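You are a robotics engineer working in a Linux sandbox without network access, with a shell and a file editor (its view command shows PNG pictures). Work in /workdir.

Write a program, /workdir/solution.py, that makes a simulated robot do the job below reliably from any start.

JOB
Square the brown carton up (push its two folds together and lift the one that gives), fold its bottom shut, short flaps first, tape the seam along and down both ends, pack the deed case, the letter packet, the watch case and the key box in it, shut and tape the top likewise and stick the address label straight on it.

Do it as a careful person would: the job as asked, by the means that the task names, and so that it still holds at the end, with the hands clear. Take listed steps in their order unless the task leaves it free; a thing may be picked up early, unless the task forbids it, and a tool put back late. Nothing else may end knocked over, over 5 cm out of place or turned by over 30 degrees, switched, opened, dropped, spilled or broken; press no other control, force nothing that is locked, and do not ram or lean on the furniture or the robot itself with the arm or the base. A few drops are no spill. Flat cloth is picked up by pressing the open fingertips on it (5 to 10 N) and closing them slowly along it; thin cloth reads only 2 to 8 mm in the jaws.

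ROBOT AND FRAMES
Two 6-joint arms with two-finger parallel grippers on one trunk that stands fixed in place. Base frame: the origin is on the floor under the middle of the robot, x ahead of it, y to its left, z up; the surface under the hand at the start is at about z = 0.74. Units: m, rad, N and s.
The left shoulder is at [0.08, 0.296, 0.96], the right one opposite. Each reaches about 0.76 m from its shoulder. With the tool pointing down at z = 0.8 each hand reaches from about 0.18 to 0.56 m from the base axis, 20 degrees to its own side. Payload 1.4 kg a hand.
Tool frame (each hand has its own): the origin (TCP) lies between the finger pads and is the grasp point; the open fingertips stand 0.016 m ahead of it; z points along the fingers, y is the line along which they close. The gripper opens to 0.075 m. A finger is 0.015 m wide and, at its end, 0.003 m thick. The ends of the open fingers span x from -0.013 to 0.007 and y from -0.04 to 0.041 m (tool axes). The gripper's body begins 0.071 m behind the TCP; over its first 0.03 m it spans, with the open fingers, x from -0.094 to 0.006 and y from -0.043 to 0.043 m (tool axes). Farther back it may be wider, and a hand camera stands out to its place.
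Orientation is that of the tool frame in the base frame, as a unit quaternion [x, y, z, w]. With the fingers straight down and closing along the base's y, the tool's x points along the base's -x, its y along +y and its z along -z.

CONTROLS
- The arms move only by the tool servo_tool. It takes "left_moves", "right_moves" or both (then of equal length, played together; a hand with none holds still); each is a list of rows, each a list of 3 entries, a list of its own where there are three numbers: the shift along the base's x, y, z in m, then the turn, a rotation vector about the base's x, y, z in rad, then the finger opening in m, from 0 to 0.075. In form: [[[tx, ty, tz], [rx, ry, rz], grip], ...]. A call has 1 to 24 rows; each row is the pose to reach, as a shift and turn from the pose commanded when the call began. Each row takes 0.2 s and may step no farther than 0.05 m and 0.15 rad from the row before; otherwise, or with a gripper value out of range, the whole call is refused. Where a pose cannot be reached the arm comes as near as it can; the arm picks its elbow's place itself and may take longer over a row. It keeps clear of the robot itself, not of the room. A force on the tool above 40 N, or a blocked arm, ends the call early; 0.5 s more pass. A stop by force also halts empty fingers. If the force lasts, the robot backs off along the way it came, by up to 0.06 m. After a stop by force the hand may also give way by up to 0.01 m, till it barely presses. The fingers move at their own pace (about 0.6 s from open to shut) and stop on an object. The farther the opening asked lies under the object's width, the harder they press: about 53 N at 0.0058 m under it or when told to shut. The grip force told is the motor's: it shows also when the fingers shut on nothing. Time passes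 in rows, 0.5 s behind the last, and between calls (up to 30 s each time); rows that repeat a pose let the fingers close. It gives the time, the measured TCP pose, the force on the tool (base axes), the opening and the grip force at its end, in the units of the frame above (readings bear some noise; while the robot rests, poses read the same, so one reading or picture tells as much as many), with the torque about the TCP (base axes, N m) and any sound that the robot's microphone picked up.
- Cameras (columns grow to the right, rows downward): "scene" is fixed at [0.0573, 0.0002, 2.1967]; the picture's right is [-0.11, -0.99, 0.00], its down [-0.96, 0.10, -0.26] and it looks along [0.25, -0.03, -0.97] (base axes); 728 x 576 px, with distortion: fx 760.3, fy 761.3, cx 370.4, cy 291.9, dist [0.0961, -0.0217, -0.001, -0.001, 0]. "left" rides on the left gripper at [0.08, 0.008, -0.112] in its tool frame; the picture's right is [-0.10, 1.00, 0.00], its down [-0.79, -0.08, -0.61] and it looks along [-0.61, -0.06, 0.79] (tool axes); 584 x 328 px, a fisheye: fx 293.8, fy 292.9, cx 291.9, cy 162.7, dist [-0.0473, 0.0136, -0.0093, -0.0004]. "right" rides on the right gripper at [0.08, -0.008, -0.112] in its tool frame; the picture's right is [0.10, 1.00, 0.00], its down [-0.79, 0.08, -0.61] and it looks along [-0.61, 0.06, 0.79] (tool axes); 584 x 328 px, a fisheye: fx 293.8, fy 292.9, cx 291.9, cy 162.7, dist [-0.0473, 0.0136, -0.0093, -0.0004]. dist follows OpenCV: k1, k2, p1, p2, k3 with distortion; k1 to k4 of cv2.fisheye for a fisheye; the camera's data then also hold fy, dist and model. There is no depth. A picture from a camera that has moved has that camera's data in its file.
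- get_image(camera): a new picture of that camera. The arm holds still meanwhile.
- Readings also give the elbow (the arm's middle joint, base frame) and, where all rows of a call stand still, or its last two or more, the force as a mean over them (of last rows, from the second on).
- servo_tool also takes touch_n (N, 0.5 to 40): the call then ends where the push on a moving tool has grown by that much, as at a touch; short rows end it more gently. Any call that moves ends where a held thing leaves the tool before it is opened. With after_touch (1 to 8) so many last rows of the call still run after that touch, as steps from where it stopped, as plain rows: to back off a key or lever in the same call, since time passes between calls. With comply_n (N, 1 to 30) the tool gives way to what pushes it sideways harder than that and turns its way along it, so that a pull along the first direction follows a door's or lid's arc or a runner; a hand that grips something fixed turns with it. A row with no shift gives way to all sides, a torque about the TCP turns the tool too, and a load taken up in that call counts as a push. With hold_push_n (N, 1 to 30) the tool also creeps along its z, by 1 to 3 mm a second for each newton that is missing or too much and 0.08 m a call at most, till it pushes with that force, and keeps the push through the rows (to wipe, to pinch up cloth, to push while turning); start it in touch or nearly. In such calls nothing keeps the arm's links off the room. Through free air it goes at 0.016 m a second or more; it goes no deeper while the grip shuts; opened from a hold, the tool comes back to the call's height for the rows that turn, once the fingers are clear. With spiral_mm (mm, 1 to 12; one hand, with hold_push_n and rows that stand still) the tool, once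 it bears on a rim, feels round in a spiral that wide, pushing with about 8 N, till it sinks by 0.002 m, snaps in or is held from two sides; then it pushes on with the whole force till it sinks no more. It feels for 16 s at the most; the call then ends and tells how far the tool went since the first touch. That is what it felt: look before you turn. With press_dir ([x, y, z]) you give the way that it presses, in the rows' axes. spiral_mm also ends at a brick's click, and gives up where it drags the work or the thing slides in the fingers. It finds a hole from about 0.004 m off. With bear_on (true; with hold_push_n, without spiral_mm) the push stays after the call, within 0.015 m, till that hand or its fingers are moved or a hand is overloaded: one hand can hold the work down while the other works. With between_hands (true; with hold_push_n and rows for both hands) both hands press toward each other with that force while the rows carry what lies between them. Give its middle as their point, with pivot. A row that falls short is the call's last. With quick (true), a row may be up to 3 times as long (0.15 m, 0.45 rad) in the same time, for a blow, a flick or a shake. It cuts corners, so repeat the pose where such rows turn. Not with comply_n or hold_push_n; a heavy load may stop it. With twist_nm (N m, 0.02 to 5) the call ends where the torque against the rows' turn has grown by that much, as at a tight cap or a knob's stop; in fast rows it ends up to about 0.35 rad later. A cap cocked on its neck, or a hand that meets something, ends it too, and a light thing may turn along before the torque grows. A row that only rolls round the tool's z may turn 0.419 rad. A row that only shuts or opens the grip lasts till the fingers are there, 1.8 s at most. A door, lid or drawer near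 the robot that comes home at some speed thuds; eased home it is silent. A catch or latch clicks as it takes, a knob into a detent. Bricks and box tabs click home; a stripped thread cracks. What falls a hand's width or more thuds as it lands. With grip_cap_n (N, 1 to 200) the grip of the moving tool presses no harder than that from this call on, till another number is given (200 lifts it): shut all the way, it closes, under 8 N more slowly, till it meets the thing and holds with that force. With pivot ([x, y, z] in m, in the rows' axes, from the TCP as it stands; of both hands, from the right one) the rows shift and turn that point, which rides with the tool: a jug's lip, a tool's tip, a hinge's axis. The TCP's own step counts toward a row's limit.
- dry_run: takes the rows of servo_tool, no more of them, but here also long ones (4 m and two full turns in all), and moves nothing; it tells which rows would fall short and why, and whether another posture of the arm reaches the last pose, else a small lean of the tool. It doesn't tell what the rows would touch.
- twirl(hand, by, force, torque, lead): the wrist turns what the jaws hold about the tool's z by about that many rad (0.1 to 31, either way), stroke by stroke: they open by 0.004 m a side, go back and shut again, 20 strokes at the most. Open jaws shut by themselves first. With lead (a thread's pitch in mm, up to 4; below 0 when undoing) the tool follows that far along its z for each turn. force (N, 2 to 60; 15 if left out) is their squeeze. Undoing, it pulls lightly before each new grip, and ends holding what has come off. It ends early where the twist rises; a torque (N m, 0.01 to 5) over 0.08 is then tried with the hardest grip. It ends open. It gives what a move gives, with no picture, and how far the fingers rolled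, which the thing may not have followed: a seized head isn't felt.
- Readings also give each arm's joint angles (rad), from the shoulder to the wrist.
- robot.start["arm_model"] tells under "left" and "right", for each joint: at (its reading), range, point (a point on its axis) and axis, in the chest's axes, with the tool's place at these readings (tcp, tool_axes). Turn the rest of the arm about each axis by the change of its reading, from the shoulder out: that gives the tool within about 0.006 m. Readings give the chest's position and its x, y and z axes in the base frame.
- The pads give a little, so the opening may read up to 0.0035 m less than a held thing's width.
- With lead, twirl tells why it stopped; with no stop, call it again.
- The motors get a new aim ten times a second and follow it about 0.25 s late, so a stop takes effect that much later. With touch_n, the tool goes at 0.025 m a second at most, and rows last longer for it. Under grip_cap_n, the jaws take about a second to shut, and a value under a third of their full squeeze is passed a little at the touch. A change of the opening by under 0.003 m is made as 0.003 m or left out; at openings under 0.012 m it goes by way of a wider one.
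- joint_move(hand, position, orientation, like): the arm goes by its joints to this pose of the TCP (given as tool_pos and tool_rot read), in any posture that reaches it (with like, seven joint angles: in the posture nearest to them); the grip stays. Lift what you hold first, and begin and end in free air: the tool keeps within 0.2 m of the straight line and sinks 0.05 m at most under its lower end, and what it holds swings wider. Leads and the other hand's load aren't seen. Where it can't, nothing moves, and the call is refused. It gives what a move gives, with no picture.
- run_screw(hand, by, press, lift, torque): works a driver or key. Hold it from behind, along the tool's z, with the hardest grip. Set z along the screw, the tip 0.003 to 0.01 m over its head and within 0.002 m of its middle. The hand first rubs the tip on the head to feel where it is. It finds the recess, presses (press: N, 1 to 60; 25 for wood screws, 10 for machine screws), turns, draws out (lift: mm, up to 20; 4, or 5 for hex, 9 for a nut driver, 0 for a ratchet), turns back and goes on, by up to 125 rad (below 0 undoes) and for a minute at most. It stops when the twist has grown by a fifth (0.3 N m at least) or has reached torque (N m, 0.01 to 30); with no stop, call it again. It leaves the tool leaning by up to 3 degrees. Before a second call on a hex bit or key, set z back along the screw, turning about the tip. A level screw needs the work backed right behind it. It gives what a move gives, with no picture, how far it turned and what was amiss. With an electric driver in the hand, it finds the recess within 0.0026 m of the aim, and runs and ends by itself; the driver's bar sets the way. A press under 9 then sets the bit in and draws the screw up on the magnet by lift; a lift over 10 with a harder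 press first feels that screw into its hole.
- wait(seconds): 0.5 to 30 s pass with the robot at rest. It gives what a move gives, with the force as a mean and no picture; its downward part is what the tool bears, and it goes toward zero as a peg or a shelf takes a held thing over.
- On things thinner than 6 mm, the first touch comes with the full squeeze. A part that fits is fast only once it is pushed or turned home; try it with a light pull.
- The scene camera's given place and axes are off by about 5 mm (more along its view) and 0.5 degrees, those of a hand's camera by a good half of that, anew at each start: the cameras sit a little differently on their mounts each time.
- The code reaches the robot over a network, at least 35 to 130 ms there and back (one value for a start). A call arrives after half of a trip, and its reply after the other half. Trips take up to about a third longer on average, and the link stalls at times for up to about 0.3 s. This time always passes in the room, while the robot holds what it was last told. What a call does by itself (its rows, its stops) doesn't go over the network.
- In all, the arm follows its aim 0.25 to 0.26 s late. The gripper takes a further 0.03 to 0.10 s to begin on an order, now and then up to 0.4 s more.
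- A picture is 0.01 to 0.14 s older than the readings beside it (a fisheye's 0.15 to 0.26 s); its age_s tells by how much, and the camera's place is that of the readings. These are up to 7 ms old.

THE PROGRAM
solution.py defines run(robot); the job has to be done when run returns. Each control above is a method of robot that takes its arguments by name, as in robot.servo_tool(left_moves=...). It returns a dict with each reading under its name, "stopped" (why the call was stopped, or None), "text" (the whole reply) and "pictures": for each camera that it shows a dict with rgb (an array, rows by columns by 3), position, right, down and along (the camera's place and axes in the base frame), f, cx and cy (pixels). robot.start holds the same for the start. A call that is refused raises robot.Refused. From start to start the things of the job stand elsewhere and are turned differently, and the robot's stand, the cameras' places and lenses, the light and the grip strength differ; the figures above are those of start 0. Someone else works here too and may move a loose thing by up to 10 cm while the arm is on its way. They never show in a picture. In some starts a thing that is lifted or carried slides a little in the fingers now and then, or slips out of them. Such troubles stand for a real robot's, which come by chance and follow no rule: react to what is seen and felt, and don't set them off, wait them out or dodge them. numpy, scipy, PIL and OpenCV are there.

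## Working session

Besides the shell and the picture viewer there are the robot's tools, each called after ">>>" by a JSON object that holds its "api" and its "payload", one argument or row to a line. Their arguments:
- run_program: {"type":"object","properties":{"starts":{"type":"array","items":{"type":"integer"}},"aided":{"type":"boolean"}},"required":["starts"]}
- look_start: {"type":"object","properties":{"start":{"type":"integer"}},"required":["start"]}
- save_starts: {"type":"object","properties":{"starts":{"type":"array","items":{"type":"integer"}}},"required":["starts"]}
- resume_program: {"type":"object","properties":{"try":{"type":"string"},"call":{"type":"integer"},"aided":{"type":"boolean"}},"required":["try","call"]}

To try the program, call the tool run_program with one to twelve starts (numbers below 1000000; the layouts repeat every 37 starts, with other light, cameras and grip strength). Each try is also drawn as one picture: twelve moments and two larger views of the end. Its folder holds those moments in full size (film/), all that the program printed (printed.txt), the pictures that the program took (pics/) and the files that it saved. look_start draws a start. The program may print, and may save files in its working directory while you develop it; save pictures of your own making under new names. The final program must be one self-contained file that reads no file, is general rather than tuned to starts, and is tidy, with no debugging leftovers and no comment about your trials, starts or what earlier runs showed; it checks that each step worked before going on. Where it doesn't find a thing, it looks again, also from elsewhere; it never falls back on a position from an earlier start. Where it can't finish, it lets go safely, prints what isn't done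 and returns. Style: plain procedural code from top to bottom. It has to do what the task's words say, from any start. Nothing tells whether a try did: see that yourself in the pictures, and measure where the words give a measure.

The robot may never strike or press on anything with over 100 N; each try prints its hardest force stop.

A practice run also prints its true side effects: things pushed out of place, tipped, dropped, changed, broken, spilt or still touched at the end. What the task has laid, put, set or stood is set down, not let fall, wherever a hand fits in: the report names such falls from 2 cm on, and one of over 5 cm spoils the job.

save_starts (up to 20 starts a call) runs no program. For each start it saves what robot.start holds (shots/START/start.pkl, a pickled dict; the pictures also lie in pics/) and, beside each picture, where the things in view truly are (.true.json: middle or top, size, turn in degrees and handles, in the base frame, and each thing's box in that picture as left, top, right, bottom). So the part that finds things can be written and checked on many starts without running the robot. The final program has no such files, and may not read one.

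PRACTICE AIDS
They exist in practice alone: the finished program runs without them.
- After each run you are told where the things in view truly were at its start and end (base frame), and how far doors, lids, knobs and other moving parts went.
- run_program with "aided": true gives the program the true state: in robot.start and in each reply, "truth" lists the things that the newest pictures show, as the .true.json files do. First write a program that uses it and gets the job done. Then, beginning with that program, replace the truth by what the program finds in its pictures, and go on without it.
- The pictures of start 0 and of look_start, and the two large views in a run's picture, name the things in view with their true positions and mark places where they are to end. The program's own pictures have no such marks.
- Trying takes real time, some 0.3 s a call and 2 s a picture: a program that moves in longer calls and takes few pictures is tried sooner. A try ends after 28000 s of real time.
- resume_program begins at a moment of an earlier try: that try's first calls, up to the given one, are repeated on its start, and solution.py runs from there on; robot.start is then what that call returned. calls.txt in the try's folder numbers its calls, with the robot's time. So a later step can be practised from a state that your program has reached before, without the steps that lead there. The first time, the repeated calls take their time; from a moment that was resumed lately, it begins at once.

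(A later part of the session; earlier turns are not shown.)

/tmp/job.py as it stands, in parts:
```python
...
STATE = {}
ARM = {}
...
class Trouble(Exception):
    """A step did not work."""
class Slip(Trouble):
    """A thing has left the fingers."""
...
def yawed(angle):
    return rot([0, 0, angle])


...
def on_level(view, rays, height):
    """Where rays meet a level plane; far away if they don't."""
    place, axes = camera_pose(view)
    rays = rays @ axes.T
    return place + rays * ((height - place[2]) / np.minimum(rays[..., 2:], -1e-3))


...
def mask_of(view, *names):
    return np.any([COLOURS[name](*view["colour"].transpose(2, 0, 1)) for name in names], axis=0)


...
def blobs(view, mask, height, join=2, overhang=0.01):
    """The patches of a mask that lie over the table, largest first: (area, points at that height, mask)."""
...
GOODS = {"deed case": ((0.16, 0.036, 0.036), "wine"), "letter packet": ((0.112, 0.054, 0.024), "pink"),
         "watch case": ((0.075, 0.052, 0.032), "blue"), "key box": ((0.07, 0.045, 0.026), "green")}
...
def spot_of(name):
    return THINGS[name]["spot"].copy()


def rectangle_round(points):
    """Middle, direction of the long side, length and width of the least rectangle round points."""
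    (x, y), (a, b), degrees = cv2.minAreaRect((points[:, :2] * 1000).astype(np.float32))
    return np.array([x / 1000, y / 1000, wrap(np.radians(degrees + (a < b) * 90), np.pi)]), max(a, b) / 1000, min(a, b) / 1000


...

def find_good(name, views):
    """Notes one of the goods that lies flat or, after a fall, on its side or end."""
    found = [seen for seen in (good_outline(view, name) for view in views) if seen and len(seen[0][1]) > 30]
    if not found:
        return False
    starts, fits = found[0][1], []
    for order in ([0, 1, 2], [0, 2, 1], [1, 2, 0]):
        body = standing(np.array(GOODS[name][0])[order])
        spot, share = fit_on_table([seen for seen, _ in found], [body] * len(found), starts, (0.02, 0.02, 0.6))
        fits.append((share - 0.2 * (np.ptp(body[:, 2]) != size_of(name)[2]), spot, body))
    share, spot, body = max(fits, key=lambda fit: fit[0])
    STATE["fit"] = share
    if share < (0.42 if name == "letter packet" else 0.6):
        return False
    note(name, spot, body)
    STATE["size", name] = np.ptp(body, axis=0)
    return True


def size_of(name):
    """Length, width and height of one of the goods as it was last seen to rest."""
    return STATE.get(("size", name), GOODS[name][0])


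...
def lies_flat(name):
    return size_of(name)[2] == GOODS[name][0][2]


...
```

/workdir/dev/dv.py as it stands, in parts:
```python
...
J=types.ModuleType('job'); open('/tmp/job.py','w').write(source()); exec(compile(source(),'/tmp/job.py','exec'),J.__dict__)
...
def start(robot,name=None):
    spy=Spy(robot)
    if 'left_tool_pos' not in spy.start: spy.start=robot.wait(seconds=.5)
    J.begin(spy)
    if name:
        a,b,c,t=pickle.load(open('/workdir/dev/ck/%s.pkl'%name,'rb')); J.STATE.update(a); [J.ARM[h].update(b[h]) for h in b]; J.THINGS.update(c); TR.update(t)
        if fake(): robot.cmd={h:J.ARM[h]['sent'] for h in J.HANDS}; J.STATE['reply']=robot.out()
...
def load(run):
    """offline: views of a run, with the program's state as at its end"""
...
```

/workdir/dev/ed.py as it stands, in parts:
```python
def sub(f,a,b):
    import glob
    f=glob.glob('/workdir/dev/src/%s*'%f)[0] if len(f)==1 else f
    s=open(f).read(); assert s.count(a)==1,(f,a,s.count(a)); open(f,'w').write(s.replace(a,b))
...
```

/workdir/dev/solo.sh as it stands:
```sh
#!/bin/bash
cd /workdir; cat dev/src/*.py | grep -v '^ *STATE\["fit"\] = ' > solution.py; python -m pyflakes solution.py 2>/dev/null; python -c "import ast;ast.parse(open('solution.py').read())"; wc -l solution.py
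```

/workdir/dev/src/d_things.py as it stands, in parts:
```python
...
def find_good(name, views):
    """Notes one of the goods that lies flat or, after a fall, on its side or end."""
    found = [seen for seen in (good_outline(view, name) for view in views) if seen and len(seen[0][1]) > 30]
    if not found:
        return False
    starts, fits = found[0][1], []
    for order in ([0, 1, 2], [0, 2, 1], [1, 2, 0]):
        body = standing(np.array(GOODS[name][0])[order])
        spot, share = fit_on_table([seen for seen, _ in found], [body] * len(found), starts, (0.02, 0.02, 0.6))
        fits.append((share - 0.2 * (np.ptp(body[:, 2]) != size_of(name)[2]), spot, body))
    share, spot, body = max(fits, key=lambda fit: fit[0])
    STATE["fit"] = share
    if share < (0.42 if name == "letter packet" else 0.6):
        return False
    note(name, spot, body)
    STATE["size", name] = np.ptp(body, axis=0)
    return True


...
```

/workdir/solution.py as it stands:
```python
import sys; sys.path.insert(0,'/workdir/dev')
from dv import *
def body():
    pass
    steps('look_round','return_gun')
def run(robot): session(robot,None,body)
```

```bash
cd /workdir; cat dev/src/h_goods.py dev/src/i_label.py
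```

```text
# ---------------------------------------------------------------- handling the goods
# A grip is (turned about, tilt along the thing, shift along it, twist, lean across it).
# The thing turns and leans to suit the jaws as they shut.

# Where the goods go: how far from the seam, how far to the left at least (the right short flap swings deep
# into the carton), and how high over the table.
BERTHS = {"deed case": (0.036, 0.029, 0.008), "letter packet": (-0.03, -0.006, 0.008),
          "watch case": (-0.03, -0.001, 0.032), "key box": (0.036, -0.001, 0.044)}
# Tilts and rolls of the tool at which the fingertips find hold on a thing's top; the later ones reach farther.
DRAWING_POSTURES = [*itertools.product((0.2, 0.45, 0.6, 0.67), (0, 1.3, -1.3, 1.9, -1.9)),
                    (0.85, 1.9), (0.85, -1.9), (1.0, 1.57), (1.0, -1.57)]


def on_good(name, spot, grip, above=0.0):
    """The tool's pose on one of the goods."""
    turn, tilt, shift, twist, lean = grip
    point = placed((size_of(name)[2] - 0.017 + 0.012 * abs(lean) + above) * Z, spot) + yawed(spot[2] + turn) @ X * shift
    return tip_pose(point, yawed(spot[2] + turn + twist) @ rot(lean * X) @ rot(-tilt * Y) @ DOWN)


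def plain(grip, lean=0.0):
    return (*grip[:3], 0.0, lean)


def opening_for(name, grip):
    return min(OPEN, size_of(name)[1] + 0.02 + 0.03 * abs(grip[3]) + 0.02 * abs(grip[4]))


def balls_of(name, spot):
    """Centres and radii of balls that fill a loose thing at a spot."""
    if name == "gun":
        return placed(GUN_BALLS[:, :3], spot), GUN_BALLS[:, 3]
    length, width, height = size_of(name)
    thin = min(width, height)
    points = [(x * (length - thin), y * (width - thin), thin / 2) for x in np.linspace(-0.5, 0.5, 4) for y in (-0.5, 0.5)]
    return placed(np.array(points), spot), np.full(8, thin / 2)


def carry_good(hand, name, grip):
    """Tells the arm what it holds."""
    pose, (centres, radii) = on_good(name, np.zeros(3), plain(grip)), balls_of(name, np.zeros(3))
    ARM[hand]["held balls"] = np.column_stack([(centres - pose[0]) @ pose[1], radii])
    ARM[hand]["good"] = name, THINGS.pop(name)["spot"], grip


def packing_poses(hand, name, carton, grip):
    """From beside the open carton over its flaps and down to a good's place in it."""
    s, turn, (across, _, floor) = SIDE[hand], wrap(carton[2], np.pi), BERTHS[name]

    def at(x, y, above, lean):
        place = placed(np.array([x, y + s * (grip[2] - 0.022), 0]), [*carton[:2], turn])
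        return on_good(name, [*place[:2], turn - s * np.pi / 2 - grip[0]], plain(grip, s * lean), above)

    lean, beside = 0.12 * np.sign(across), s * (0.2 + size_of(name)[0] / 2)
    high = next((high for high in (0.235, 0.225, 0.215) if reach_margin(hand, at(0, -0.006, high, 0.3)) > 0.15), 0.205)
    return [at(0, beside + s * 0.04, 0.1, 0), at(0, beside, 0.24, 0.3), at(0, -0.006, high, 0.3), at(across / 3, -0.006, 0.13, 0.1),
            at(across, -0.003, floor + 0.04, lean), at(across, 0, floor + 0.003, lean)]


def picking_poses(name, spot, grip):
    """From where the hand's camera sees one of the goods whole, down to the grip."""
    place, axes, _ = pose = on_good(name, spot, grip)
    return [shifted(pose, axes @ [0.03, 0, -0.08] + 0.025 * Z), shifted(pose, 0.03 * (Z - axes @ Z)), pose]


def gripped_as_meant(hand, name, grip):
    """Whether the hand's camera sees no bare table where the ends of the gripped good should be."""
    (length, _, height), meant, tool, view = size_of(name), on_good(name, np.zeros(3), plain(grip)), true_pose(hand), look(hand)
    ends = (placed(both_ends([(length / 2 - 0.016, 0, height)]), np.zeros(3)) - meant[0]) @ meant[1]
    patches = [mask_of(view, "table")[near(view, view["rays"], tool[0] + tool[1] @ end, 0.005)] for end in ends]
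    STATE["fit"] = [(len(patch), int(patch.sum())) for patch in patches]
    return all(2 * patch.sum() <= len(patch) for patch in patches)


def take_good(hand, name, grip):
    park([other_hand(hand)])
    set_opening([hand], OPEN)
    travel({hand: picking_poses(name, spot_of(name), grip)[0]})
    expect(hand, name)
    poses, width = picking_poses(name, spot_of(name), grip), size_of(name)[1]
    move({hand: poses[1:2]}, 0.02, jaws={hand: opening_for(name, grip)})
    move({hand: poses[2:]}, 0.015)
    set_opening([hand], 0, grip_cap_n=20)
    if opening_of(hand) > width + 0.003:
        pause(1.5)
    if abs(opening_of(hand) - width) > 0.005 or not gripped_as_meant(hand, name, grip):
        raise Trouble("the %s is not rightly between the fingers" % name)
    carry_good(hand, name, grip)
    move({hand: poses[1:2]}, 0.02)


def put_good(hand, name, poses, play_in_jaws=0.01):
    """Takes one of the goods down through some poses, lets go and comes back up."""
    move({hand: poses[:-1]}, 0.015)
    move({hand: poses[-1:]}, 0.008)
    set_opening([hand], min(OPEN, size_of(name)[1] + play_in_jaws), grip_cap_n=200)
    carry_nothing(hand)
    move({hand: poses[::-1]}, 0.015)


def put_on_table(hand, name, spot, grip):
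    poses = [shifted(pose, 0.001 * Z) for pose in picking_poses(name, spot, grip)[1:]]
    travel({hand: poses[0]}, 0.7)
    put_good(hand, name, poses, 0.012 + 0.05 * abs(grip[4]))
    note(name, spot, standing(size_of(name)))


def lay_goods_down():
    """Puts goods that are in the hands back where they were taken from."""
    for hand in HANDS:
        if ARM[hand]["good"]:
            put_on_table(hand, *ARM[hand]["good"])


def picking_room(name, spot, hand, grip):
    """How well a grip suits: the room that it leaves, less something for being askew."""
    poses = picking_poses(name, spot, grip)
    if joints_for(hand, shifted(poses[-1], 0.015 * yawed(heading_of(hand, spot)) @ X)) is None:
        return -1.0
    free = room(hand, poses, opening_for(name, grip), [name])
    return min(0.02, free) - np.abs(grip) @ [0, 0.003, 0.02, 0.015, 0.012]


def packing_choice(name, spot, skews=(0, 0.2, -0.2)):
    """The room, the hand and the grip of the best way from a spot into the carton."""
    choices = [(hand, (turn, 0.2, s * max(0, BERTHS[name][1] + 0.022 * s), twist, lean))
               for hand, s in SIDE.items() for turn, twist, lean in itertools.product((0, np.pi), skews, skews)]
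    return max((picking_room(name, spot, *choice), *choice) for choice in choices)


def clearance(name, spot, boxes):
    return min(box_gap(*balls_of(name, spot), box) for box in boxes)


def boxes_but(*names):
    return [box for name, thing in THINGS.items() if name not in names for box in thing["boxes"]]


def behind_carton(spot):
    return spot[0] > 0.4 + 0.6 * abs(spot[1])


def free_spots(name):
    """Spots, nearest first, where one of the goods would be out of the way; first those in reach for packing."""
    start, boxes = spot_of(name), boxes_but(name) + STATE["kept free"] + gun_areas(STATE["gun's stand"])
    spots = np.array(list(itertools.product(np.arange(0.24, 0.68, 0.025), np.arange(-0.75, 0.76, 0.025),
                                            start[2] + np.arange(-4, 5) * np.pi / 8)))
    spots = sorted(spots[within_table(spots) > 0.04], key=lambda spot: apart(spot, start))
    for (gap, in_reach), spot in itertools.product(((0.03, True), (0.016, True), (0.016, False)), spots):
        if within_table(balls_of(name, spot)[0]).min() > 0.015 and clearance(name, spot, boxes) > gap:
            if packing_choice(name, spot, [0])[0] > gap / 2 if in_reach else not behind_carton(spot):
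                yield spot


def lies_flat(name):
    return size_of(name)[2] == GOODS[name][0][2]


def draw_to(hand, name, end):
    """Drags a loose thing to a spot with the fingertips on its top. Tells whether there was a way."""
    spot, body = spot_of(name), THINGS[name]["body"]
    if within_table(end) < 0.045 or clearance(name, end, boxes_but(name)) < 0.012:
        return False
    for tilt, roll in [posture for posture in DRAWING_POSTURES if end[2] == spot[2] or not posture[1]]:
        way = dragging(hand, spot, end, np.r_[body.mean(0)[:2], body[:, 2].max()], tilt, roll)
        if room(hand, way, 0.015, [name]) > 0.005:
            drag({hand: way}, 0 if roll else 0.015)
            return True
    return False


def draw_near(name):
    """Draws one of the goods toward the nearer arm and turns it to point that way. Tells whether there was a way."""
    spot = spot_of(name)
    hand = HANDS[int(spot[1] < 0)]
    heading = heading_of(hand, spot)

    def gain(end):
        return (spot - end) @ yawed(heading) @ X + 0.07 * abs(end[2] - spot[2]) + min(0.15, within_table(end))

    strokes = itertools.product((0.1, 0.06, 0.03, 0.015), (1, 0.7, 0.4, 0), (0, 0.5, -0.5, 1, -1))
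    ends = [spot - length * yawed(heading + aside) @ X - share * wrap(spot[2] - heading, np.pi) * Z for length, share, aside in strokes]
    park([other_hand(hand)])
    return any(draw_to(hand, name, end) for end in sorted(ends, key=gain, reverse=True))


def best_grips(name):
    """The best ways (room, hand, grip) to take one of the goods where it is."""
    shift = 0.5 * size_of(name)[0] - 0.02
    grips = itertools.product((0, np.pi), (-0.25, 0, 0.2, 0.45, 0.7, 0.85, 1.0), (0, shift, -shift),
                              (0, 0.2, -0.2, 0.4, -0.4), (0, 0.25, -0.25))
    choices = sorted((picking_room(name, spot_of(name), hand, grip), hand, grip) for grip in grips for hand in HANDS)[::-1]
    return [choice for choice in choices[:20] if choice[0] > choices[0][0] - 0.004]


def put_aside(name, least_room=0.005):
    """Carries one of the goods to a free spot and leaves it lying flat there. Tells whether there was a way."""
    lay_goods_down()
    for strokes in range(4):
        locate(name)
        choices = best_grips(name)
        if choices[0][0] > 0.007 or strokes == 3 or not draw_near(name):
            break
    for end in free_spots(name) if choices[0][0] > least_room else []:
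        for (_, hand, grip), lean in itertools.product(choices, [0] if lies_flat(name) else [0.8, -0.8]):
            if picking_room(name, end, hand, plain(grip, lean)) > 0.008 - 0.01 * abs(lean):
                take_good(hand, name, grip)
                put_on_table(hand, name, end, plain(grip, lean))
                STATE["size", name] = GOODS[name][0]
                return True
    return False


def in_carton(name):
    """Whether one of the goods shows through the carton's opening, from afar or from close above."""
    def shows(view):
        return view and share_of(view, GOODS[name][1], *top_of(ONE_END_SHUT), (0.075, 0.115)) > 0.004

    park()
    floor = top_of(0)[0]
    return shows(look("scene")) or shows(look_from("right", [floor + [x, -0.1, 0.37] for x in (-0.02, -0.05, -0.08)], floor))


def left_out():
    """The goods that are seen beside the open carton."""
    park()
    locate_carton(tube(ONE_END_SHUT))
    view = look("scene")
    view["colour"][through(view, *top_of(ONE_END_SHUT), (0.085, 0.125))] = 0
    view["colour"][near(view, view["rays"], placed(HANDLE.mean(0), spot_of("gun")), 0.05)] = 0
    return [name for name in BERTHS if find(name, [view])]


def pack_one(name):
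    lay_goods_down()
    if apart(wrap(spot_of("carton"), np.pi), STATE["work spot"]) > 0.045:
        hold_open_carton()
        withdraw(HANDS)
    if name not in THINGS and in_carton(name):
        return
    locate(name)
    if (packing_choice(name, spot_of(name))[0] < 0.005 or not lies_flat(name)) and put_aside(name, -0.012):
        locate(name)
    locate_carton(tube(ONE_END_SHUT))
    freedom, hand, grip = packing_choice(name, spot_of(name))
    if freedom < -0.005 or not lies_flat(name):
        raise Trouble("the %s cannot be taken as it lies" % name)
    take_good(hand, name, grip)
    poses = packing_poses(hand, name, spot_of("carton"), grip)
    travel({hand: poses[0]}, 0.7)
    expect_carton()
    move({hand: poses[1:3]})
    expect_carton()
    put_good(hand, name, poses[2:])


def pack():
    STATE["kept free"] = []
    waiting = list(BERTHS)
    for _ in range(3):
        for name in waiting:
            persist(pack_one, name, tries=7)
        waiting = persist(left_out)
        if not waiting:
            return
    raise Trouble("the %s is not in the carton" % waiting[0])


# ---------------------------------------------------------------- the label

LABEL_OFF_SEAM = 0.033
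ROUND_LABEL = 0.042
# The carton's walls spring back a little out of square, so its long edges lie askew by this much.
SKEW = -0.023


def on_label(spot, height, grip, back=0.0, dip=0.0):
    """The tool's pose round the label's free end; grip is (swung to the side, tilted down, side of the camera)."""
    swing, tilt, side = grip
    axes = yawed(spot[2] + swing) @ rot([0, tilt + dip, 0]) @ axes_from(X, side * Y)
    point = placed(np.array([0.016 - LABEL[0] / 2, -0.022 * np.sin(swing), height]), spot)
    return tip_pose(point - back * axes[:, 2], axes)


def label_spot(carton):
    """Where the label belongs: lengthwise on the far long flap."""
    turn = wrap(carton[2], np.pi)
    return np.array([*placed(LABEL_OFF_SEAM * X, [*carton[:2], turn])[:2], turn + SKEW - np.pi / 2])


def label_poses(grip, carton):
    """The left hand's poses at the feeder and over the carton."""
    feeder, height = spot_of("feeder"), FEEDER[2] + 0.004
    taking = [on_label(feeder, height + up, grip, back, dip)
              for up, back, dip in ((0, 0.05, 0), (0, 0, 0), (0.008, 0, 0), (0.03, 0, -0.1), (0.06, 0, -0.2), (0.12, 0, -0.25))]
    laying = [on_label(label_spot(carton), BOTH_ENDS_SHUT + up, grip, 0, -0.05) for up in (0.08, 0.008, 0.013)]
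    return taking, laying


def pressing(along, force=0.0, above=0.0):
    """The right fingertips side by side on the label."""
    middle, axes = top_of(BOTH_ENDS_SHUT)
    tool = rot(0.3 * rotvec(axes)) @ axes_from(0.6 * Y - 0.8 * Z, -Y)
    return tip_pose(middle + axes @ [LABEL_OFF_SEAM, along, above + 0.002], tool, -force * Z)


def label_choice():
    """The left hand's grip on the label, and the carton's spot, that leave most room."""
    def score(choice):
        (taking, laying), carton = label_poses(*choice), box_round(tube(BOTH_ENDS_SHUT), choice[1])
        free = min(box_gap(*arm_balls("left", pose, ROUND_LABEL), carton) for pose in taking)
        return min(0.02, free, room("left", taking + laying, 0.03, ["feeder", "carton"])) - 0.03 * apart(choice[1], work)

    work = STATE["work spot"]
    grips = [(swing, tilt, side) for tilt in (0.4, 0.5) for swing in (0, 0.4, -0.4) for side in (-1, 1)]
    return max(itertools.product(grips, [work + [0, y, turn] for y in (0, -0.05, -0.1) for turn in (0, 0.7)]), key=score)


def label_in_hand():
    pause()
    view, tool = look("left"), true_pose("left")
    return mask_of(view, "white")[near(view, view["rays"], tool[0] + tool[1] @ [0, 0, 0.05], 0.03)].mean() > 0.03


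def pinch_label(grip):
    """Shuts the jaws on the label's free end, and less far in if they catch the feeder's edge with it."""
    for _ in range(3):
        taking, _ = label_poses(grip, spot_of("carton"))
        move({"left": taking[1:2]}, 0.006)
        set_opening(["left"], 0)
        if opening_of("left") < 0.002:
            return move({"left": taking[2:]}, 0.005)
        set_opening(["left"], ROUND_LABEL)
        THINGS["feeder"]["spot"][:2] = placed(-0.007 * X, spot_of("feeder"))[:2]
    raise Trouble("the jaws catch the feeder")


def take_label(grip):
    locate("feeder")
    eyes = [placed(np.array([back, 0, 0.22]), spot_of("feeder")) for back in (-0.17, -0.22, -0.27, -0.12)]
    set_opening(["left"], OPEN)
    if look_from("left", eyes, placed(FEEDER * Z - 0.02 * X, spot_of("feeder"))):
        expect("left", "feeder")
    taking, laying = label_poses(grip, spot_of("carton"))
    set_opening(["left"], ROUND_LABEL)
    travel({"left": taking[0]})
    pinch_label(grip)
    travel({"left": laying[0]}, 0.6)
    if not label_in_hand():
        raise Trouble("the label is not between the fingers")


def stick_label():
    grip, stand = label_choice()
    persist(turn_to, stand + round(spot_of("carton")[2] / np.pi) * np.pi * Z, BOTH_ENDS_SHUT)
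    persist(take_label, grip)
    locate_carton(tube(BOTH_ENDS_SHUT), free=["right"])
    _, laying = label_poses(grip, spot_of("carton"))
    set_opening(["right"], 0.045)
    travel({"right": pressing(-0.1, 0, 0.06)})
    move({"left": laying[:2]}, 0.005)
    move({"right": [pressing(-0.03, 0, 0.01)]}, 0.015)
    move({"right": [pressing(-0.03), pressing(-0.03, 6)]}, 0.004)
    move({"left": laying[2:]}, 0.002, jaws={"left": 0.01})
    back = -unit(laying[2][1] @ Z * [1, 1, 0])
    move({"left": [shifted(laying[2], 0.03 * back)]}, 0.004)
    move({"left": [shifted(laying[2], 0.06 * back + 0.06 * Z)]})
    park(["left"])
    move({"right": [pressing(along, force, above) for along in (-0.03, -0.01, 0.01, 0.03, 0.048, -0.048)
                    for force, above in ((0, 0.006), (0, 0), (6, 0), (12, 0), (12, 0), (0, 0), (0, 0.006))]}, 0.01)
    move({"right": [pressing(-0.1, 0, 0.08)]})
    park()
    locate_carton(tube(BOTH_ENDS_SHUT))
    middle, axes = top_of(BOTH_ENDS_SHUT)
    if share_of(look("scene"), "white", middle + LABEL_OFF_SEAM * axes @ X, axes, (0.025, 0.04)) < 0.35:
        raise Trouble("the label does not lie on the carton")
```

```bash
cd /workdir; dev/solo.sh; awk 'length>120' solution.py | wc -l; awk 'length>130' solution.py | wc -l; python3 - <<'E'
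import ast,re
s=open('solution.py').read()
t=ast.parse(s)
names=[]
for n in t.body:
    if isinstance(n,(ast.FunctionDef,ast.ClassDef)): names.append(n.name)
    elif isinstance(n,ast.Assign):
        for x in ast.walk(n.targets[0]):
            if isinstance(x,ast.Name): names.append(x.id)
for n in names:
    c=len(re.findall(r'\b%s\b'%n,s))
    if c<2: print('unused',n)
import collections
print([k for k,v in collections.Counter(names).items() if v>1])
keys=collections.Counter(re.findall(r'STATE(?:\[|\.get\(|\.pop\(|\.setdefault\()"([^"]+)"',s))
print(keys)
# unused default args
for n in ast.walk(t):
    if isinstance(n,ast.FunctionDef):
        used={x.id for x in ast.walk(n) if isinstance(x,ast.Name)}
        for a in n.args.args:
            if a.arg not in used: print('arg',n.name,a.arg)
E
grep -n 'Slip' solution.py; python -c "import black" ; python -c "import autopep8"; python -c "import yapf"
```

```text
2300 solution.py
58
16
[]
Counter({"gun's lie": 11, "gun's stand": 9, 'work spot': 7, 'reply': 6, 'tape heard': 6, 'table edges': 5, 'robot': 4, 'turning x': 4, 'quarters': 4, "gun's grip": 4, 'seam held': 4, 'kept free': 4, 'scene eye': 3, 'holding push': 3, "gun's last spot": 3, 'strip begun': 3, 'scene mount': 2, 'rays': 2, 'table': 2, 'size': 2, 'seen from close': 2, 'missed at': 2, "scene's sides": 2, "gun's home": 2, 'opening spot': 1})
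33:class Slip(Trouble):
240:            raise Slip("a thing has slipped out of the %s hand" % stop[2])Traceback (most recent call last):
  File "<string>", line 1, in <module>
    import black
ModuleNotFoundError: No module named 'black'
Traceback (most recent call last):
  File "<string>", line 1, in <module>
    import autopep8
ModuleNotFoundError: No module named 'autopep8'
Traceback (most recent call last):
  File "<string>", line 1, in <module>
    import yapf
ModuleNotFoundError: No module named 'yapf'
```

```bash
cd /workdir; sed -n 120,140p runs/161_start183/log.txt | cut -c1-200; ls runs/161_start183 runs/161_start183/film
```

```text
  find letter packet left [0.297 0.278 1.104] 0.64 err (array([-12.,   1.]), -1)
   ends [(625, 0), (264, 0)] True
  carton t631 90 [0.402 0.    0.018] 0.81 [  0.611   0.5     7.478 200.   ] true ([0.408, 0.0, 0.748], 91.0) rb 90 fb 90 bb 90 ft 1
  carton t635 90 [0.401 0.    0.011] 0.83 [  0.414   0.545   5.509 200.   ] true None lb 90 rb 90 fb 90 bb 90 ft 1
  find watch case scene [ 0.418  0.4   -0.355] 1.00 err (array([-10.,  -3.]), 1)
  carton t645 90 [0.401 0.    0.01 ] 0.81 [  0.405   0.546   5.354 200.   ] true None lb 90 rb 90 bb 90 ft 1
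  take watch case l [ 0.418  0.4   -0.355] [ 0.     0.2    0.021 -0.2   -0.2  ] room 0.014 
  find watch case left None  err False
  find watch case scene [ 0.418  0.4   -0.355] 0.99 err (array([-10.,  -3.]), 1)
  !! t660 pack_one the watch case is not rightly between the fingers pack_one:2055 take_good:1894
  find watch case scene [ 0.418  0.4   -0.358] 0.99 err (array([-10.,  -3.]), 0)
  find watch case scene [ 0.418  0.399 -0.367] 1.00 err (array([-10.,  -4.]), 0)
  carton t671 90 [ 0.401 -0.     0.014] 0.81 [  0.499   0.578   6.722 200.   ] true ([0.408, 0.0, 0.748], 91.0)
  take watch case l [ 0.418  0.399 -0.367] [ 0.     0.2    0.021 -0.2   -0.2  ] room 0.013 
  find watch case left None  err False
  find watch case scene [ 0.418  0.399 -0.433] 1.00 err (array([-10.,  -4.]), -4)
  !! t685 pack_one the watch case is not rightly between the fingers pack_one:2055 take_good:1894
  find watch case scene [ 0.416  0.398 -0.406] 0.99 err (array([-10.,  -3.]), 1)
  find watch case scene [ 0.416  0.397 -0.415] 1.00 err (array([-10.,  -4.]), 0)
  carton t696 90 [ 0.398 -0.001  0.026] 0.86 [  0.594   0.604   7.637 200.   ] true ([0.408, 0.0, 0.748], 91.0)
  take watch case l [ 0.416  0.397 -0.415] [ 0.     0.2    0.021 -0.2   -0.2  ] room 0.011 
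runs/161_start183:
calls.txt
film
film.png
log.txt
pics
printed.txt
solution.py
views.pkl

runs/161_start183/film:
00_0s.png
01_410s.png
02_594s.png
03_703s.png
04_770s.png
05_906s.png
06_971s.png
07_987s.png
08_1056s.png
09_1074s.png
10_1140s.png
11_1166s.png
```

```bash
cd /workdir; sed -n 140,146p runs/161_start183/log.txt | cut -c1-200; python3 dev/at.py 161_start183 648 712 3 0.7 left; awk '$0 ~ /^ *[0-9]/' runs/161_start183/calls.txt | awk '{print}' | grep -n ' 65[0-9]\.\| 66[0-2]\.' | cut -c1-220 | head -12
```

```text
  take watch case l [ 0.416  0.397 -0.415] [ 0.     0.2    0.021 -0.2   -0.2  ] room 0.011 
  find watch case left None  err False
  find watch case scene [ 0.416  0.398 -0.414] 1.00 err (array([-10.,  -3.]), 0)
   ends [(545, 0), (342, 18)] True
  carton t714 90 [0.4   0.    0.033] 0.86 [  0.584   0.53    6.699 200.   ] true ([0.408, 0.0, 0.748], 91.0) rb 90 fb 90 bb 90 ft 1
  carton t717 90 [0.401 0.    0.01 ] 0.83 [  0.406   0.552   5.468 200.   ] true None lb 90 rb 90 fb 90 bb 90 ft 1
  find key box scene [0.416 0.298 1.55 ] 1.00 err (array([-9., -3.]), 0)
160 160
414_left 652 | 433_left 678 | 452_left 703 | 458_left 710 | 381:381 651.3 s servo_tool
382:382 652.4 s wait
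383:383 652.4 s get_image
384:384 652.6 s get_image
385:385 654.1 s servo_tool
386:386 655.5 s servo_tool
387:387 657.5 s servo_tool
388:388 659.5 s wait
389:389 661.6 s wait
390:390 662.8 s servo_tool
```

View /workdir/v/a.png

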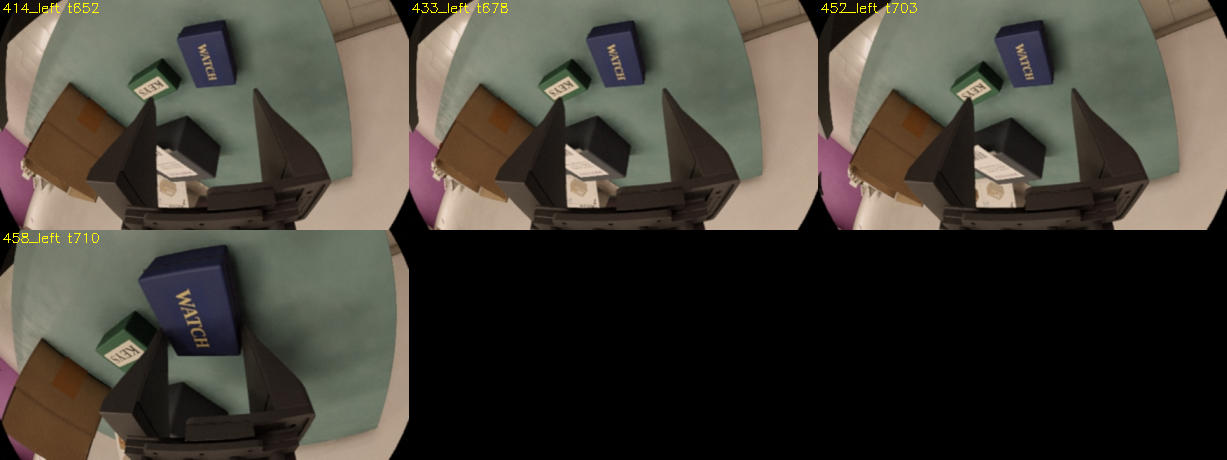

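```bash
cd /workdir; cat dev/goodall.py | head -50; sed -n 1,30p dev/dv.py
```

```text
"""hand views of goods in saved runs: error along and across"""
import sys; sys.path.insert(0,'/workdir/dev')
from dv import *
import dv,re
out=[]
for run in sys.argv[1:]:
    V=load(run)[0]
    for i,v in enumerate(V):
        if v['camera']=='scene' or v['t']<80 or v['arm'][v['camera']]['opening']<.074: continue
        J.ARM.update(v['arm']); p,A=J.camera_pose(v); aim=J.on_level(v,np.array([0,-.2,1.]),.76)
        for t in v['truth'] or []:
            n=t['name']
            if n in J.GOODS and np.linalg.norm(aim[:2]-t['centre'][:2])<.085 and t['centre'][2]<.77:
                J.STATE['size',n]=J.GOODS[n][0]; ok=J.find_good(n,[v]); s=J.spot_of(n) if ok else None
                e=ok and ((s[:2]-t['centre'][:2])@J.yawed(s[2])[:2,:2]*1000).round()
                print(run[:3]+run[9:],i,n[:4],e,'%.2f'%J.STATE['fit'] if ok else '')
"""dev harness: builds the program from src/, adds logging, checkpoints and truth"""
import glob,os,pickle,sys,types,copy
import numpy as np
np.set_printoptions(precision=3,suppress=True,linewidth=170)
def source(): return ''.join(open(f).read() for f in sorted(glob.glob('/workdir/dev/src/*.py')))
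J=types.ModuleType('job'); open('/tmp/job.py','w').write(source()); exec(compile(source(),'/tmp/job.py','exec'),J.__dict__)
J.print=lambda *a:None if a[0].startswith('At ') else print(*a)
STOPLEN=[110]; TR={}; LOG=[]; VIEWS=[]
def fake(): return type(getattr(J.STATE['robot'],'robot',J.STATE['robot'])).__name__=='Fake'
class Spy:
    def __init__(s,r): s.robot=r; s.start=r.start; s.Refused=r.Refused
    def servo_tool(s,**k):
        r=s.robot.servo_tool(**k)
        if r['stopped']: print('   STOP t%.0f'%r['time_s'],r['stopped'][11:].split('(the read')[0].split(';')[0].replace('the force on the tool passed its limit at',''),where()[-36:],*['%s %s F%s<-%s'%(h[0]+'*'*(h+'_moves' in k),((r[h+'_tool_pos']-J.ARM[h]['sent'][0])*1000).round(),r[h+'_force'],J.STATE['reply'][h+'_force']) for h in J.HANDS])
        for l in r['text'].split('\n'):
            if 'heard: rip' in l: continue
            if 'stops so far' not in l and not l.startswith(('time_s','left_','right_','chest','left joints','right joints','stopped')): print('   NOTE t%.0f'%r['time_s'],l[:170])
        return r
    def wait(s,**k): return s.robot.wait(**k)
    def joint_move(s,**k): return s.robot.joint_move(**k)
    def get_image(s,camera):
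        r=s.robot.get_image(camera=camera)
        for t in r.get('truth') or []: TR[t['name']]=t
        s.last=r; return r
_play=J.play
def play(paths,jaws=(),**k):
    worst={}
    for h,P in paths.items():
        o=J.other_hand(h)
        for i,p in enumerate(P):
```

```bash
cd /workdir; cat > /tmp/t.py <<'E'
import sys; sys.path.insert(0,'/workdir/dev')
from dv import *
import cv2
V=load('161_start183')[0]
for v in V:
    if v['camera']=='left' and 651<v['t']<654:
        J.ARM.update(v['arm'])
        m=J.mask_of(v,'blue'); print(m.sum())
        c=v['colour']
        for p in [(50,280),(100,300),(110,320),(45,310),(80,330)]: print(p,c[p])
        print([ (a,J.rectangle_round(p)) for a,p,_ in J.blobs(v,m,.772,6)])
        print(J.find_good('watch case',[v]),J.STATE.get('fit'))
        cv2.imwrite('v/a.png',m*255)
E
python3 /tmp/t.py; grep -h 'find .* \(left\|right\) ' runs/15[0-9]_*/log.txt runs/16*/log.txt | awk '{n=$2; ok=($0 ~ /None/)?"fail":"ok"; c[n" "ok]++} END{for(k in c) print k,c[k]}' | sort; grep -c 'find watch case \(left\|right\) None' runs/15[0-9]_*/log.txt runs/16*/log.txt | grep -v ':0'
```

```text
5198
(50, 280) [ 0.104  0.412 -0.707]
(100, 300) [ 0.107  0.427 -0.8  ]
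(110, 320) [ 0.095  0.498 -0.813]
(45, 310) [ 0.103  0.428 -0.681]
(80, 330) [ 0.185  0.309 -1.711]
[(np.float64(0.003628095540659791), (array([ 0.412,  0.412, -0.361]), 0.08107893371582031, 0.053407047271728514))]
False 0.5769230769230769
deed fail 21
deed ok 76
feeder fail 8
feeder ok 38
gun fail 81
gun ok 294
key fail 2
key ok 69
letter fail 6
letter ok 73
watch fail 3
watch ok 52
runs/161_start183/log.txt:3[ WARN:0@2.149] global loadsave.cpp:1063 imwrite_ Unsupported depth image for selected encoder is fallbacked to CV_8U.
```

```bash
cd /workdir; cat > /tmp/t.py <<'E'
import sys,glob; sys.path.insert(0,'/workdir/dev')
from dv import *
import dv,re
src=open('/tmp/job.py').read()
a=src.index('def find_good('); b=src.index('def size_of')
exec(src[a:b].replace('(0.42 if name == "letter packet" else 0.6)','0.2'),J.__dict__)
rows=[]
for d in sorted(glob.glob('runs/15[4-9]_*')+glob.glob('runs/16*')):
    run=d[5:]
    try: V=load(run)[0]
    except Exception: continue
    for i,v in enumerate(V):
        if v['camera']=='scene' or v['t']<80 or v['arm'][v['camera']]['opening']<.074: continue
        J.ARM.update(v['arm']); aim=J.on_level(v,np.array([0,-.2,1.]),.76)
        for t in v['truth'] or []:
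            n=t['name']
            if n in J.GOODS and np.linalg.norm(aim[:2]-t['centre'][:2])<.085 and t['centre'][2]<.77:
                J.STATE['size',n]=J.GOODS[n][0]; J.STATE['fit']=-1; ok=J.find_good(n,[v]); s=J.spot_of(n) if ok else None
                e=ok and ((s[:2]-t['centre'][:2])@J.yawed(s[2])[:2,:2]*1000).round()
                if J.STATE['fit']<0.66 and (n[0]!='l' or J.STATE['fit']<.5): print(run[:3]+'_'+run[9:],i,int(v['t']),n[:4],e,'%.2f'%J.STATE['fit'],J.lies_flat(n))
E
python3 /tmp/t.py
```

```text
158_157 87 681 lett [5. 7.] 0.49 True
158_165 101 692 key  [7. 4.] 0.58 True
158_165 106 707 key  [7. 4.] 0.58 True
159_167 70 490 deed False -1.00 True
159_167 75 506 deed False -1.00 True
159_167 96 636 key  [1. 7.] 0.63 True
159_174 24 135 lett False 0.17 True
160_167 75 512 deed False -1.00 True
160_167 80 528 deed False -1.00 True
160_176 75 525 deed [ -2. -12.] 0.57 True
160_181 19 90 deed [ 0. -9.] 0.59 True
160_181 23 110 deed [ 0. -9.] 0.65 True
160_183 92 423 deed [ -2. -13.] 0.64 True
161_176 21 88 deed [ -1. -12.] 0.57 True
161_176 24 107 deed [ -1. -11.] 0.57 True
161_176 29 134 deed [ -4. -10.] 0.58 True
161_176 33 152 deed [ -4. -10.] 0.57 True
161_176 97 659 deed [ -4. -11.] 0.42 True
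161_176 102 676 deed [ -5. -11.] 0.56 True
161_176 149 917 deed False -1.00 True
161_176 149 917 lett False -1.00 True
161_181 19 91 deed [-0. -7.] 0.65 True
161_181 79 574 deed [-11.   1.] 0.42 True
161_181 84 588 deed [-10.   1.] 0.45 True
161_183 19 94 deed [  2. -11.] 0.58 True
161_183 92 652 watc [-9. -1.] 0.58 True
161_183 97 677 watc [-10.  -0.] 0.56 True
161_183 102 702 watc [-10.  -1.] 0.58 True
161_184 78 555 lett [ 6. -3.] 0.50 True
```

```bash
cd /workdir; grep -n Slip dev/*.py | head; cat dev/ed.py; awk 'length>120 {print FILENAME":"FNR": "$0}' dev/src/*.py | sed 's#dev/src/##' | cut -c1-2,4-300 | awk -F: '{print $1":"$2}' | tr '\n' ' '
```

```text
def sub(f,a,b):
    import glob
    f=glob.glob('/workdir/dev/src/%s*'%f)[0] if len(f)==1 else f
    s=open(f).read(); assert s.count(a)==1,(f,a,s.count(a)); open(f,'w').write(s.replace(a,b))
def fun(f,name,new):
    """replaces a top-level function"""
    import glob,re
    f=glob.glob('/workdir/dev/src/%s*'%f)[0] if len(f)==1 else f
    s=open(f).read(); m=re.search(r'^def %s\(.*?(?=^\S|\Z)'%name,s+'',re.S|re.M); assert m,name
    m=re.compile(r'^def %s\(.*\n(?:(?:[ \t].*)?\n)*'%name,re.M).search(s); old=m.group(0); tail=old[len(old.rstrip('\n')):]
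    open(f,'w').write(s.replace(old,(new.strip('\n')+tail) if new else ''))
a_ore.py:228 b_oute.py:60 d_hings.py:13 d_hings.py:34 d_hings.py:47 d_hings.py:57 d_hings.py:155 d_hings.py:204 d_hings.py:234 d_hings.py:251 d_hings.py:252 d_hings.py:254 d_hings.py:263 d_hings.py:285 d_hings.py:287 d_hings.py:314 d_hings.py:363 d_hings.py:394 e_arton.py:43 e_arton.py:46 e_arton.py:47 e_arton.py:49 e_arton.py:83 e_arton.py:101 e_arton.py:116 e_arton.py:122 e_arton.py:139 e_arton.py:148 e_arton.py:169 f_laps.py:41 f_laps.py:73 f_laps.py:77 f_laps.py:86 f_laps.py:103 f_laps.py:110 f_laps.py:148 g_ape.py:97 g_ape.py:127 g_ape.py:138 g_ape.py:140 g_ape.py:168 g_ape.py:186 g_ape.py:197 g_ape.py:221 g_ape.py:236 g_ape.py:250 g_ape.py:255 h_oods.py:37 h_oods.py:58 h_oods.py:70 h_oods.py:184 h_oods.py:194 h_oods.py:223 i_abel.py:29 i_abel.py:46 i_abel.py:50 j_un.py:79 j_un.py:82 
```

```bash
cd /workdir; cp -r dev/src /tmp/src_ctx21; cat > dev/wrapl.py <<'E'
"""wraps lines over 120 columns at the best place inside brackets; checks that the syntax tree stays"""
import glob,ast,tokenize,io
def wrap_once(s):
    lines=s.split('\n'); toks=list(tokenize.generate_tokens(io.StringIO(s).readline))
    for n,l in enumerate(lines,1):
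        if len(l)<=120: continue
        stack=[]; c=[]; prev=None
        for t in toks:
            if t.start[0]>n: break
            if t.start[0]==n and prev and prev.end[0]==n and stack and t.start[1]>prev.end[1]:
                ind=stack[-1][1]+1; col=t.start[1]
                kind=0 if t.string in('for','if') else 1 if prev.string==',' else 2 if t.string in ('+','-','and','or','else','&') else None
                if kind is not None and col<=121 and ind+len(l)-col<=120 and not (prev.string==',' and stack[-1][2]):
                    c.append((len(stack)*3+kind*1.2+ (len(l)-col<12)*2 - col*0.004,col,ind))
            if t.string in '([{' and t.type==tokenize.OP: stack.append([t.start[0],t.start[1],False])
            elif t.string in ')]}' and t.type==tokenize.OP: stack.pop()
            elif t.string=='for' and stack: stack[-1][2]=True
            elif t.string=='in' and stack: stack[-1][2]=False
            prev=t
        if c:
            _,col,ind=min(c); lines[n-1:n]=[l[:col].rstrip(),' '*ind+l[col:]]
            return '\n'.join(lines)
    return s
for f in sorted(glob.glob('/workdir/dev/src/*.py')):
    s=o=open(f).read()
    while True:
        t=wrap_once(s)
        if t==s: break
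        s=t
    assert ast.dump(ast.parse(s))==ast.dump(ast.parse(o)); open(f,'w').write(s)
E
python3 - <<'E'
import sys; sys.path.insert(0,'/workdir/dev')
from ed import *
sub('a','''class Slip(Trouble):
    """A thing has left the fingers."""


''','')
sub('a','raise Slip(','raise Trouble(')
sub('d','''    if share < (0.42 if name == "letter packet" else 0.6):''','''    if share < (0.42 if name == "letter packet" else 0.5 if views[0]["camera"] in HANDS else 0.6):''')
E
python3 dev/wrapl.py; diff -r /tmp/src_ctx21 dev/src | grep '^>' | cut -c3-; awk 'length>120 {print FILENAME":"FNR": "$0}' dev/src/*.py
```

```text
        moves[hand + "_moves"] = [[(row[0] - place).tolist(), rotvec(row[1] @ axes.T).tolist(), float(row[2])]
                                  for row in rows[hand]]
            raise Trouble("a thing has slipped out of the %s hand" % stop[2])
        halts = [first + (last - first) * t + random.normal(0, spread, 6) * [0.6, 0.6, 0.6, 1, 1, 1]
                 - [0, 0.2, 0.1, 0, 0, 0]
    return both_ends([(0.13, 0.118 + card, 0.0003), (0.13, 0.118 + card, 0.0069),
                      (0.13, 0.12 + card - over, 0.0071 + up),
ROLL = np.array([(0.033 + 0.055 * np.cos(a), 0.007 + 0.055 * np.sin(a), z) for a in np.arange(20) * np.pi / 10
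                 for z in (0.008, 0.057)])
    THINGS[name] = {"spot": np.array(spot, float), "body": bodies[0],
                    "boxes": [box_round(body, spot) for body in bodies]}
    return np.array([x / 1000, y / 1000,
                     wrap(np.radians(degrees + (a < b) * 90), np.pi)]), max(a, b) / 1000, min(a, b) / 1000
    for _, points, patch in blobs(view, own & grown(grown(own, -1), 3), TABLE + size[2], join=3
                                  if view["camera"] == "scene" else 6):
    if share < (0.42 if name == "letter packet" else 0.5 if views[0]["camera"] in HANDS else 0.6):
    hubs = [blob for blob in blobs(view, red, TABLE + 0.055, join=1)
            if tape[grown(blob[2], 7) & ~grown(blob[2], 4)].mean() > 0.25]
        covered = np.mean([near(view, bare, point, 0.002).any()
                           for point in placed(0.85 * bodies[0] + 0.15 * bodies[0].mean(0), spot)])
        whole = cv2.fillConvexPoly(np.zeros(patch.shape, np.uint8),
                                   cv2.convexHull(cv2.findNonZero(patch.astype(np.uint8))), 1) > 0
        if abs(length - 0.114) < 0.02 and abs(width - 0.076) < 0.015 and dark[grown(whole, 5)
                                                                              & ~grown(whole, 2)].mean() > 0.25:
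            level = (np.percentile(np.exp(view["colour"][patch, 2]), 75)
                     + np.where(grown(dark, 3), np.median(light[dark]), 1)) / 2
        spot, (miss,), _ = fit_outlines([seen], lambda spot: [(camera, placed(body + spot[3] * Z, spot))],
                                        [*spot, 0], spread)
    places = [(x, y * SIDE[hand]) for hand in free
              for x, y in ((0.3, 0.5), (0.45, 0.55), (0.65, 0.4), (0.65, 0.15), (0.35, 0.25))]
        places = [placed(-0.05 * X * (name == "gun"), spot_of(name))[:2]] + sorted(places, key=lambda place:
                                                                                   -place[1] * spot_of(name)[1])
    STATE["table edges"] = np.percentile(ground[within_table(ground) > 0, :2], [0.2, 99.8],
                                         axis=0) + [[-0.008], [0.008]]
        for eye, twist in (((0.3, 0.3, 1.05), 0), ((0.45, 0.25, 1.0), 1.2), ((0.5, 0.08, 1.0), 1.5),
                           ((0.36, 0.02, 1.0), 0),
        sides += [((view, rays[side & (abs(x) > 0.06)]), body)
                  for side, body in ((y > -0.03, FLAT_LEFT), (y < -0.13, FLAT_RIGHT))]
    foot = (1 - share) * placed(0.131 * X, start) + share * placed(-0.083 * wall,
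                                                                   end) + 0.02 * np.sin(np.pi * share ** 2) * Z
    carton, flap = (yawed(start[2] + share * (end[2] - start[2])) @ rot([0, a - np.pi / 2, 0])
                    for a in (up, max(up, 0.6)))
    return on_flap("left", (edge - flap @ [0.08, 0, 0.08], flap), X, tilt=0.7, reach=0.08 - depth,
                   aside=0.015 - 0.6 * start[1])
    return ([at(start, 0.05), at(start, 0.004), at(start, 0, -6 * Z)]
            + [at(spot, 0, pull) for spot in np.linspace(start, end, 4)]
        drag({hand: max((dragging(hand, start, goal, points[hand] + x * X, tilt) for tilt in (0, 0.3, 0.55)
                         for x in (-0.04, 0.04)),
    return ([at(first, 0, 0.03, 0.04), at(first, 0, 0.015), at(first, 0), at(first, 3)]
            + [at(frame, force) for frame in frames]
    ways = {hand: max(some, key=lambda way: min(0.015, room(hand, way[::2] + way[-1:], 0)))
            for hand, some in ways.items()}
    frames = [at(start, 0)] + [at(start, share, 0.025)
                               for share in np.linspace(0, 1, 7)] + [at(end, 1, 0.015), at(end, 1)]
    return {hand: [fingertip_way(hand, frames, HALF[1 + quarters % 2], 8, stance) for stance in stances]
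            for hand in HANDS}
    view = look_from("right",
                     [target + [back, -0.16, up] for up in (0.13, 0.18, 0.23) for back in (0, -0.05, -0.1)], target)
    return tip_pose(rim[0] + rim[1] @ [0, 0.075 + back, above + 0.002], rim[1] @ axes_from(rot(-0.6 * X) @ -Z, Y),
                    rim[1] @ push)
        return on_flap(hand, rim, SIDE[hand] * Y, fold,
                       np.interp(fold, [0.3, 0.75, 1.57, 2, 3.1], [-0.3, 0, 0.2, 0, -0.25]),
    move({hand: [on_flap(hand, rim, SIDE[hand] * Y, fold, -fold, aside=aside) for fold in np.linspace(0, 0.3, 4)]},
         0.015)
    play(braced("right", [on_flap("right", rim, -Y, fold, 0.3 - 0.17 * fold, 0.1, 0.04, 0, 0.045)
                          for fold in np.linspace(3, 0.5, 10)]))
    folds = [fold for fold in np.arange(0.85, 1.36, 0.05)
             if reach_margin("right", on_far_flap(rim, fold)) > 0.02] or [0.75]
    play({"right": [shifted(on_far_flap(rim, fold), 0, ARM["right"]["aim"][2])
                    for fold in np.linspace(folds[-1], 0.7, 6)]})
    move(together([astride_short_flaps((placed(height * Z, stage), yawed(stage[2])), stage[3]) for stage in stages]),
         0.01, 0.06)
    numbers, misses, _ = fit_outlines([(view, rays)], model, [slant, along, 0, 0], [0.04, 0.02, 0.005, 0.005],
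                                      (30, 16, 8, 4, 2))
        wall = roll(seam, [(-0.16, -0.03, 0, 0 * Y), (-0.16, -0.052, 0, 0 * Y), (-0.148, -0.052, 0, 0 * Y)],
                    sideways=True)
    over_edge = [(-0.135, -0.008, 0, 4 * Y), (-0.137, 0.004, 0, 0 * Y), (-0.135, 0.026, 0.1, 0 * Z),
                 (-0.103, 0.026, 0.1, 0 * Z)]
    return max(((min(0.02, *(gun_room(spot, grip) for spot in spots)), grip) for grip in CARRYING_GRIPS),
               key=lambda choice: choice[0])
        way = [at(0, 0.05, 0.08), at(0, 0.05, 0.022)] + [at(turn, 0.02, 0.022)
                                                         for turn in np.linspace(0, by, 5)] + [at(by, 0.035, 0.08)]
        free = min(0.015, max([-0.01] + [gun_room(end, grip) for grip in grips]),
                   clearance("gun", end, boxes_but("gun")) + 0.01)
    spots = np.array(list(itertools.product((0.45, 0.5, 0.55, 0.4), (-0.4, -0.35, -0.45, -0.3, -0.5),
                                            np.arange(-1.6, 1.7, 0.4))))
    choices = [(gun_grip(*hold, -0.12), righting(end, *hold), end)
               for hold, end in itertools.product(free, landing_spots())]
    choices = [(grip,
                on_gun(placed(edge - lean @ edge + [0, -0.075 * side, 0.004], end), yawed(end[2]) @ lean, grip), end)
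    points = [(x * (length - thin), y * (width - thin), thin / 2) for x in np.linspace(-0.5, 0.5, 4)
              for y in (-0.5, 0.5)]
    return [at(0, beside + s * 0.04, 0.1, 0), at(0, beside, 0.24, 0.3), at(0, -0.006, high, 0.3),
            at(across / 3, -0.006, 0.13, 0.1),
    (length, _, height), meant, tool, view = size_of(name), on_good(name, np.zeros(3),
                                                                    plain(grip)), true_pose(hand), look(hand)
    ends = [spot - length * yawed(heading + aside) @ X - share * wrap(spot[2] - heading, np.pi) * Z
            for length, share, aside in strokes]
    choices = sorted((picking_room(name, spot_of(name), hand, grip), hand, grip) for grip in grips
                     for hand in HANDS)[::-1]
    return shows(look("scene")) or shows(look_from("right",
                                                   [floor + [x, -0.1, 0.37] for x in (-0.02, -0.05, -0.08)], floor))
              for up, back, dip in ((0, 0.05, 0), (0, 0, 0), (0.008, 0, 0), (0.03, 0, -0.1), (0.06, 0, -0.2),
                                    (0.12, 0, -0.25))]
        return min(0.02, free,
                   room("left", taking + laying, 0.03, ["feeder", "carton"])) - 0.03 * apart(choice[1], work)
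    return max(itertools.product(grips, [work + [0, y, turn] for y in (0, -0.05, -0.1) for turn in (0, 0.7)]),
               key=score)
        feeder = min(box_gap(placed(body * [1, t, 0.3], spot), 0, box) for t in (0.5, 1)
                     for box in THINGS["feeder"]["boxes"])
    spots = [start] + [np.array([x, y, start[2]])
                       for x in (STATE["work spot"][0], max(0.36, STATE["table edges"][0, 0] + 0.09))
dev/src/e_carton.py:43:     """The left jaws on the back wall's bottom flap, while the carton sags and rears up on its far end from spot to spot."""
dev/src/g_tape.py:140:     """Lays a strip up the right end wall and along the seam, the left hand holding the flaps down till the tape does."""
dev/src/g_tape.py:258:     """Takes the gun that stands on its edge and leans it over till it sinks onto its plate, or else gives it more room."""
```

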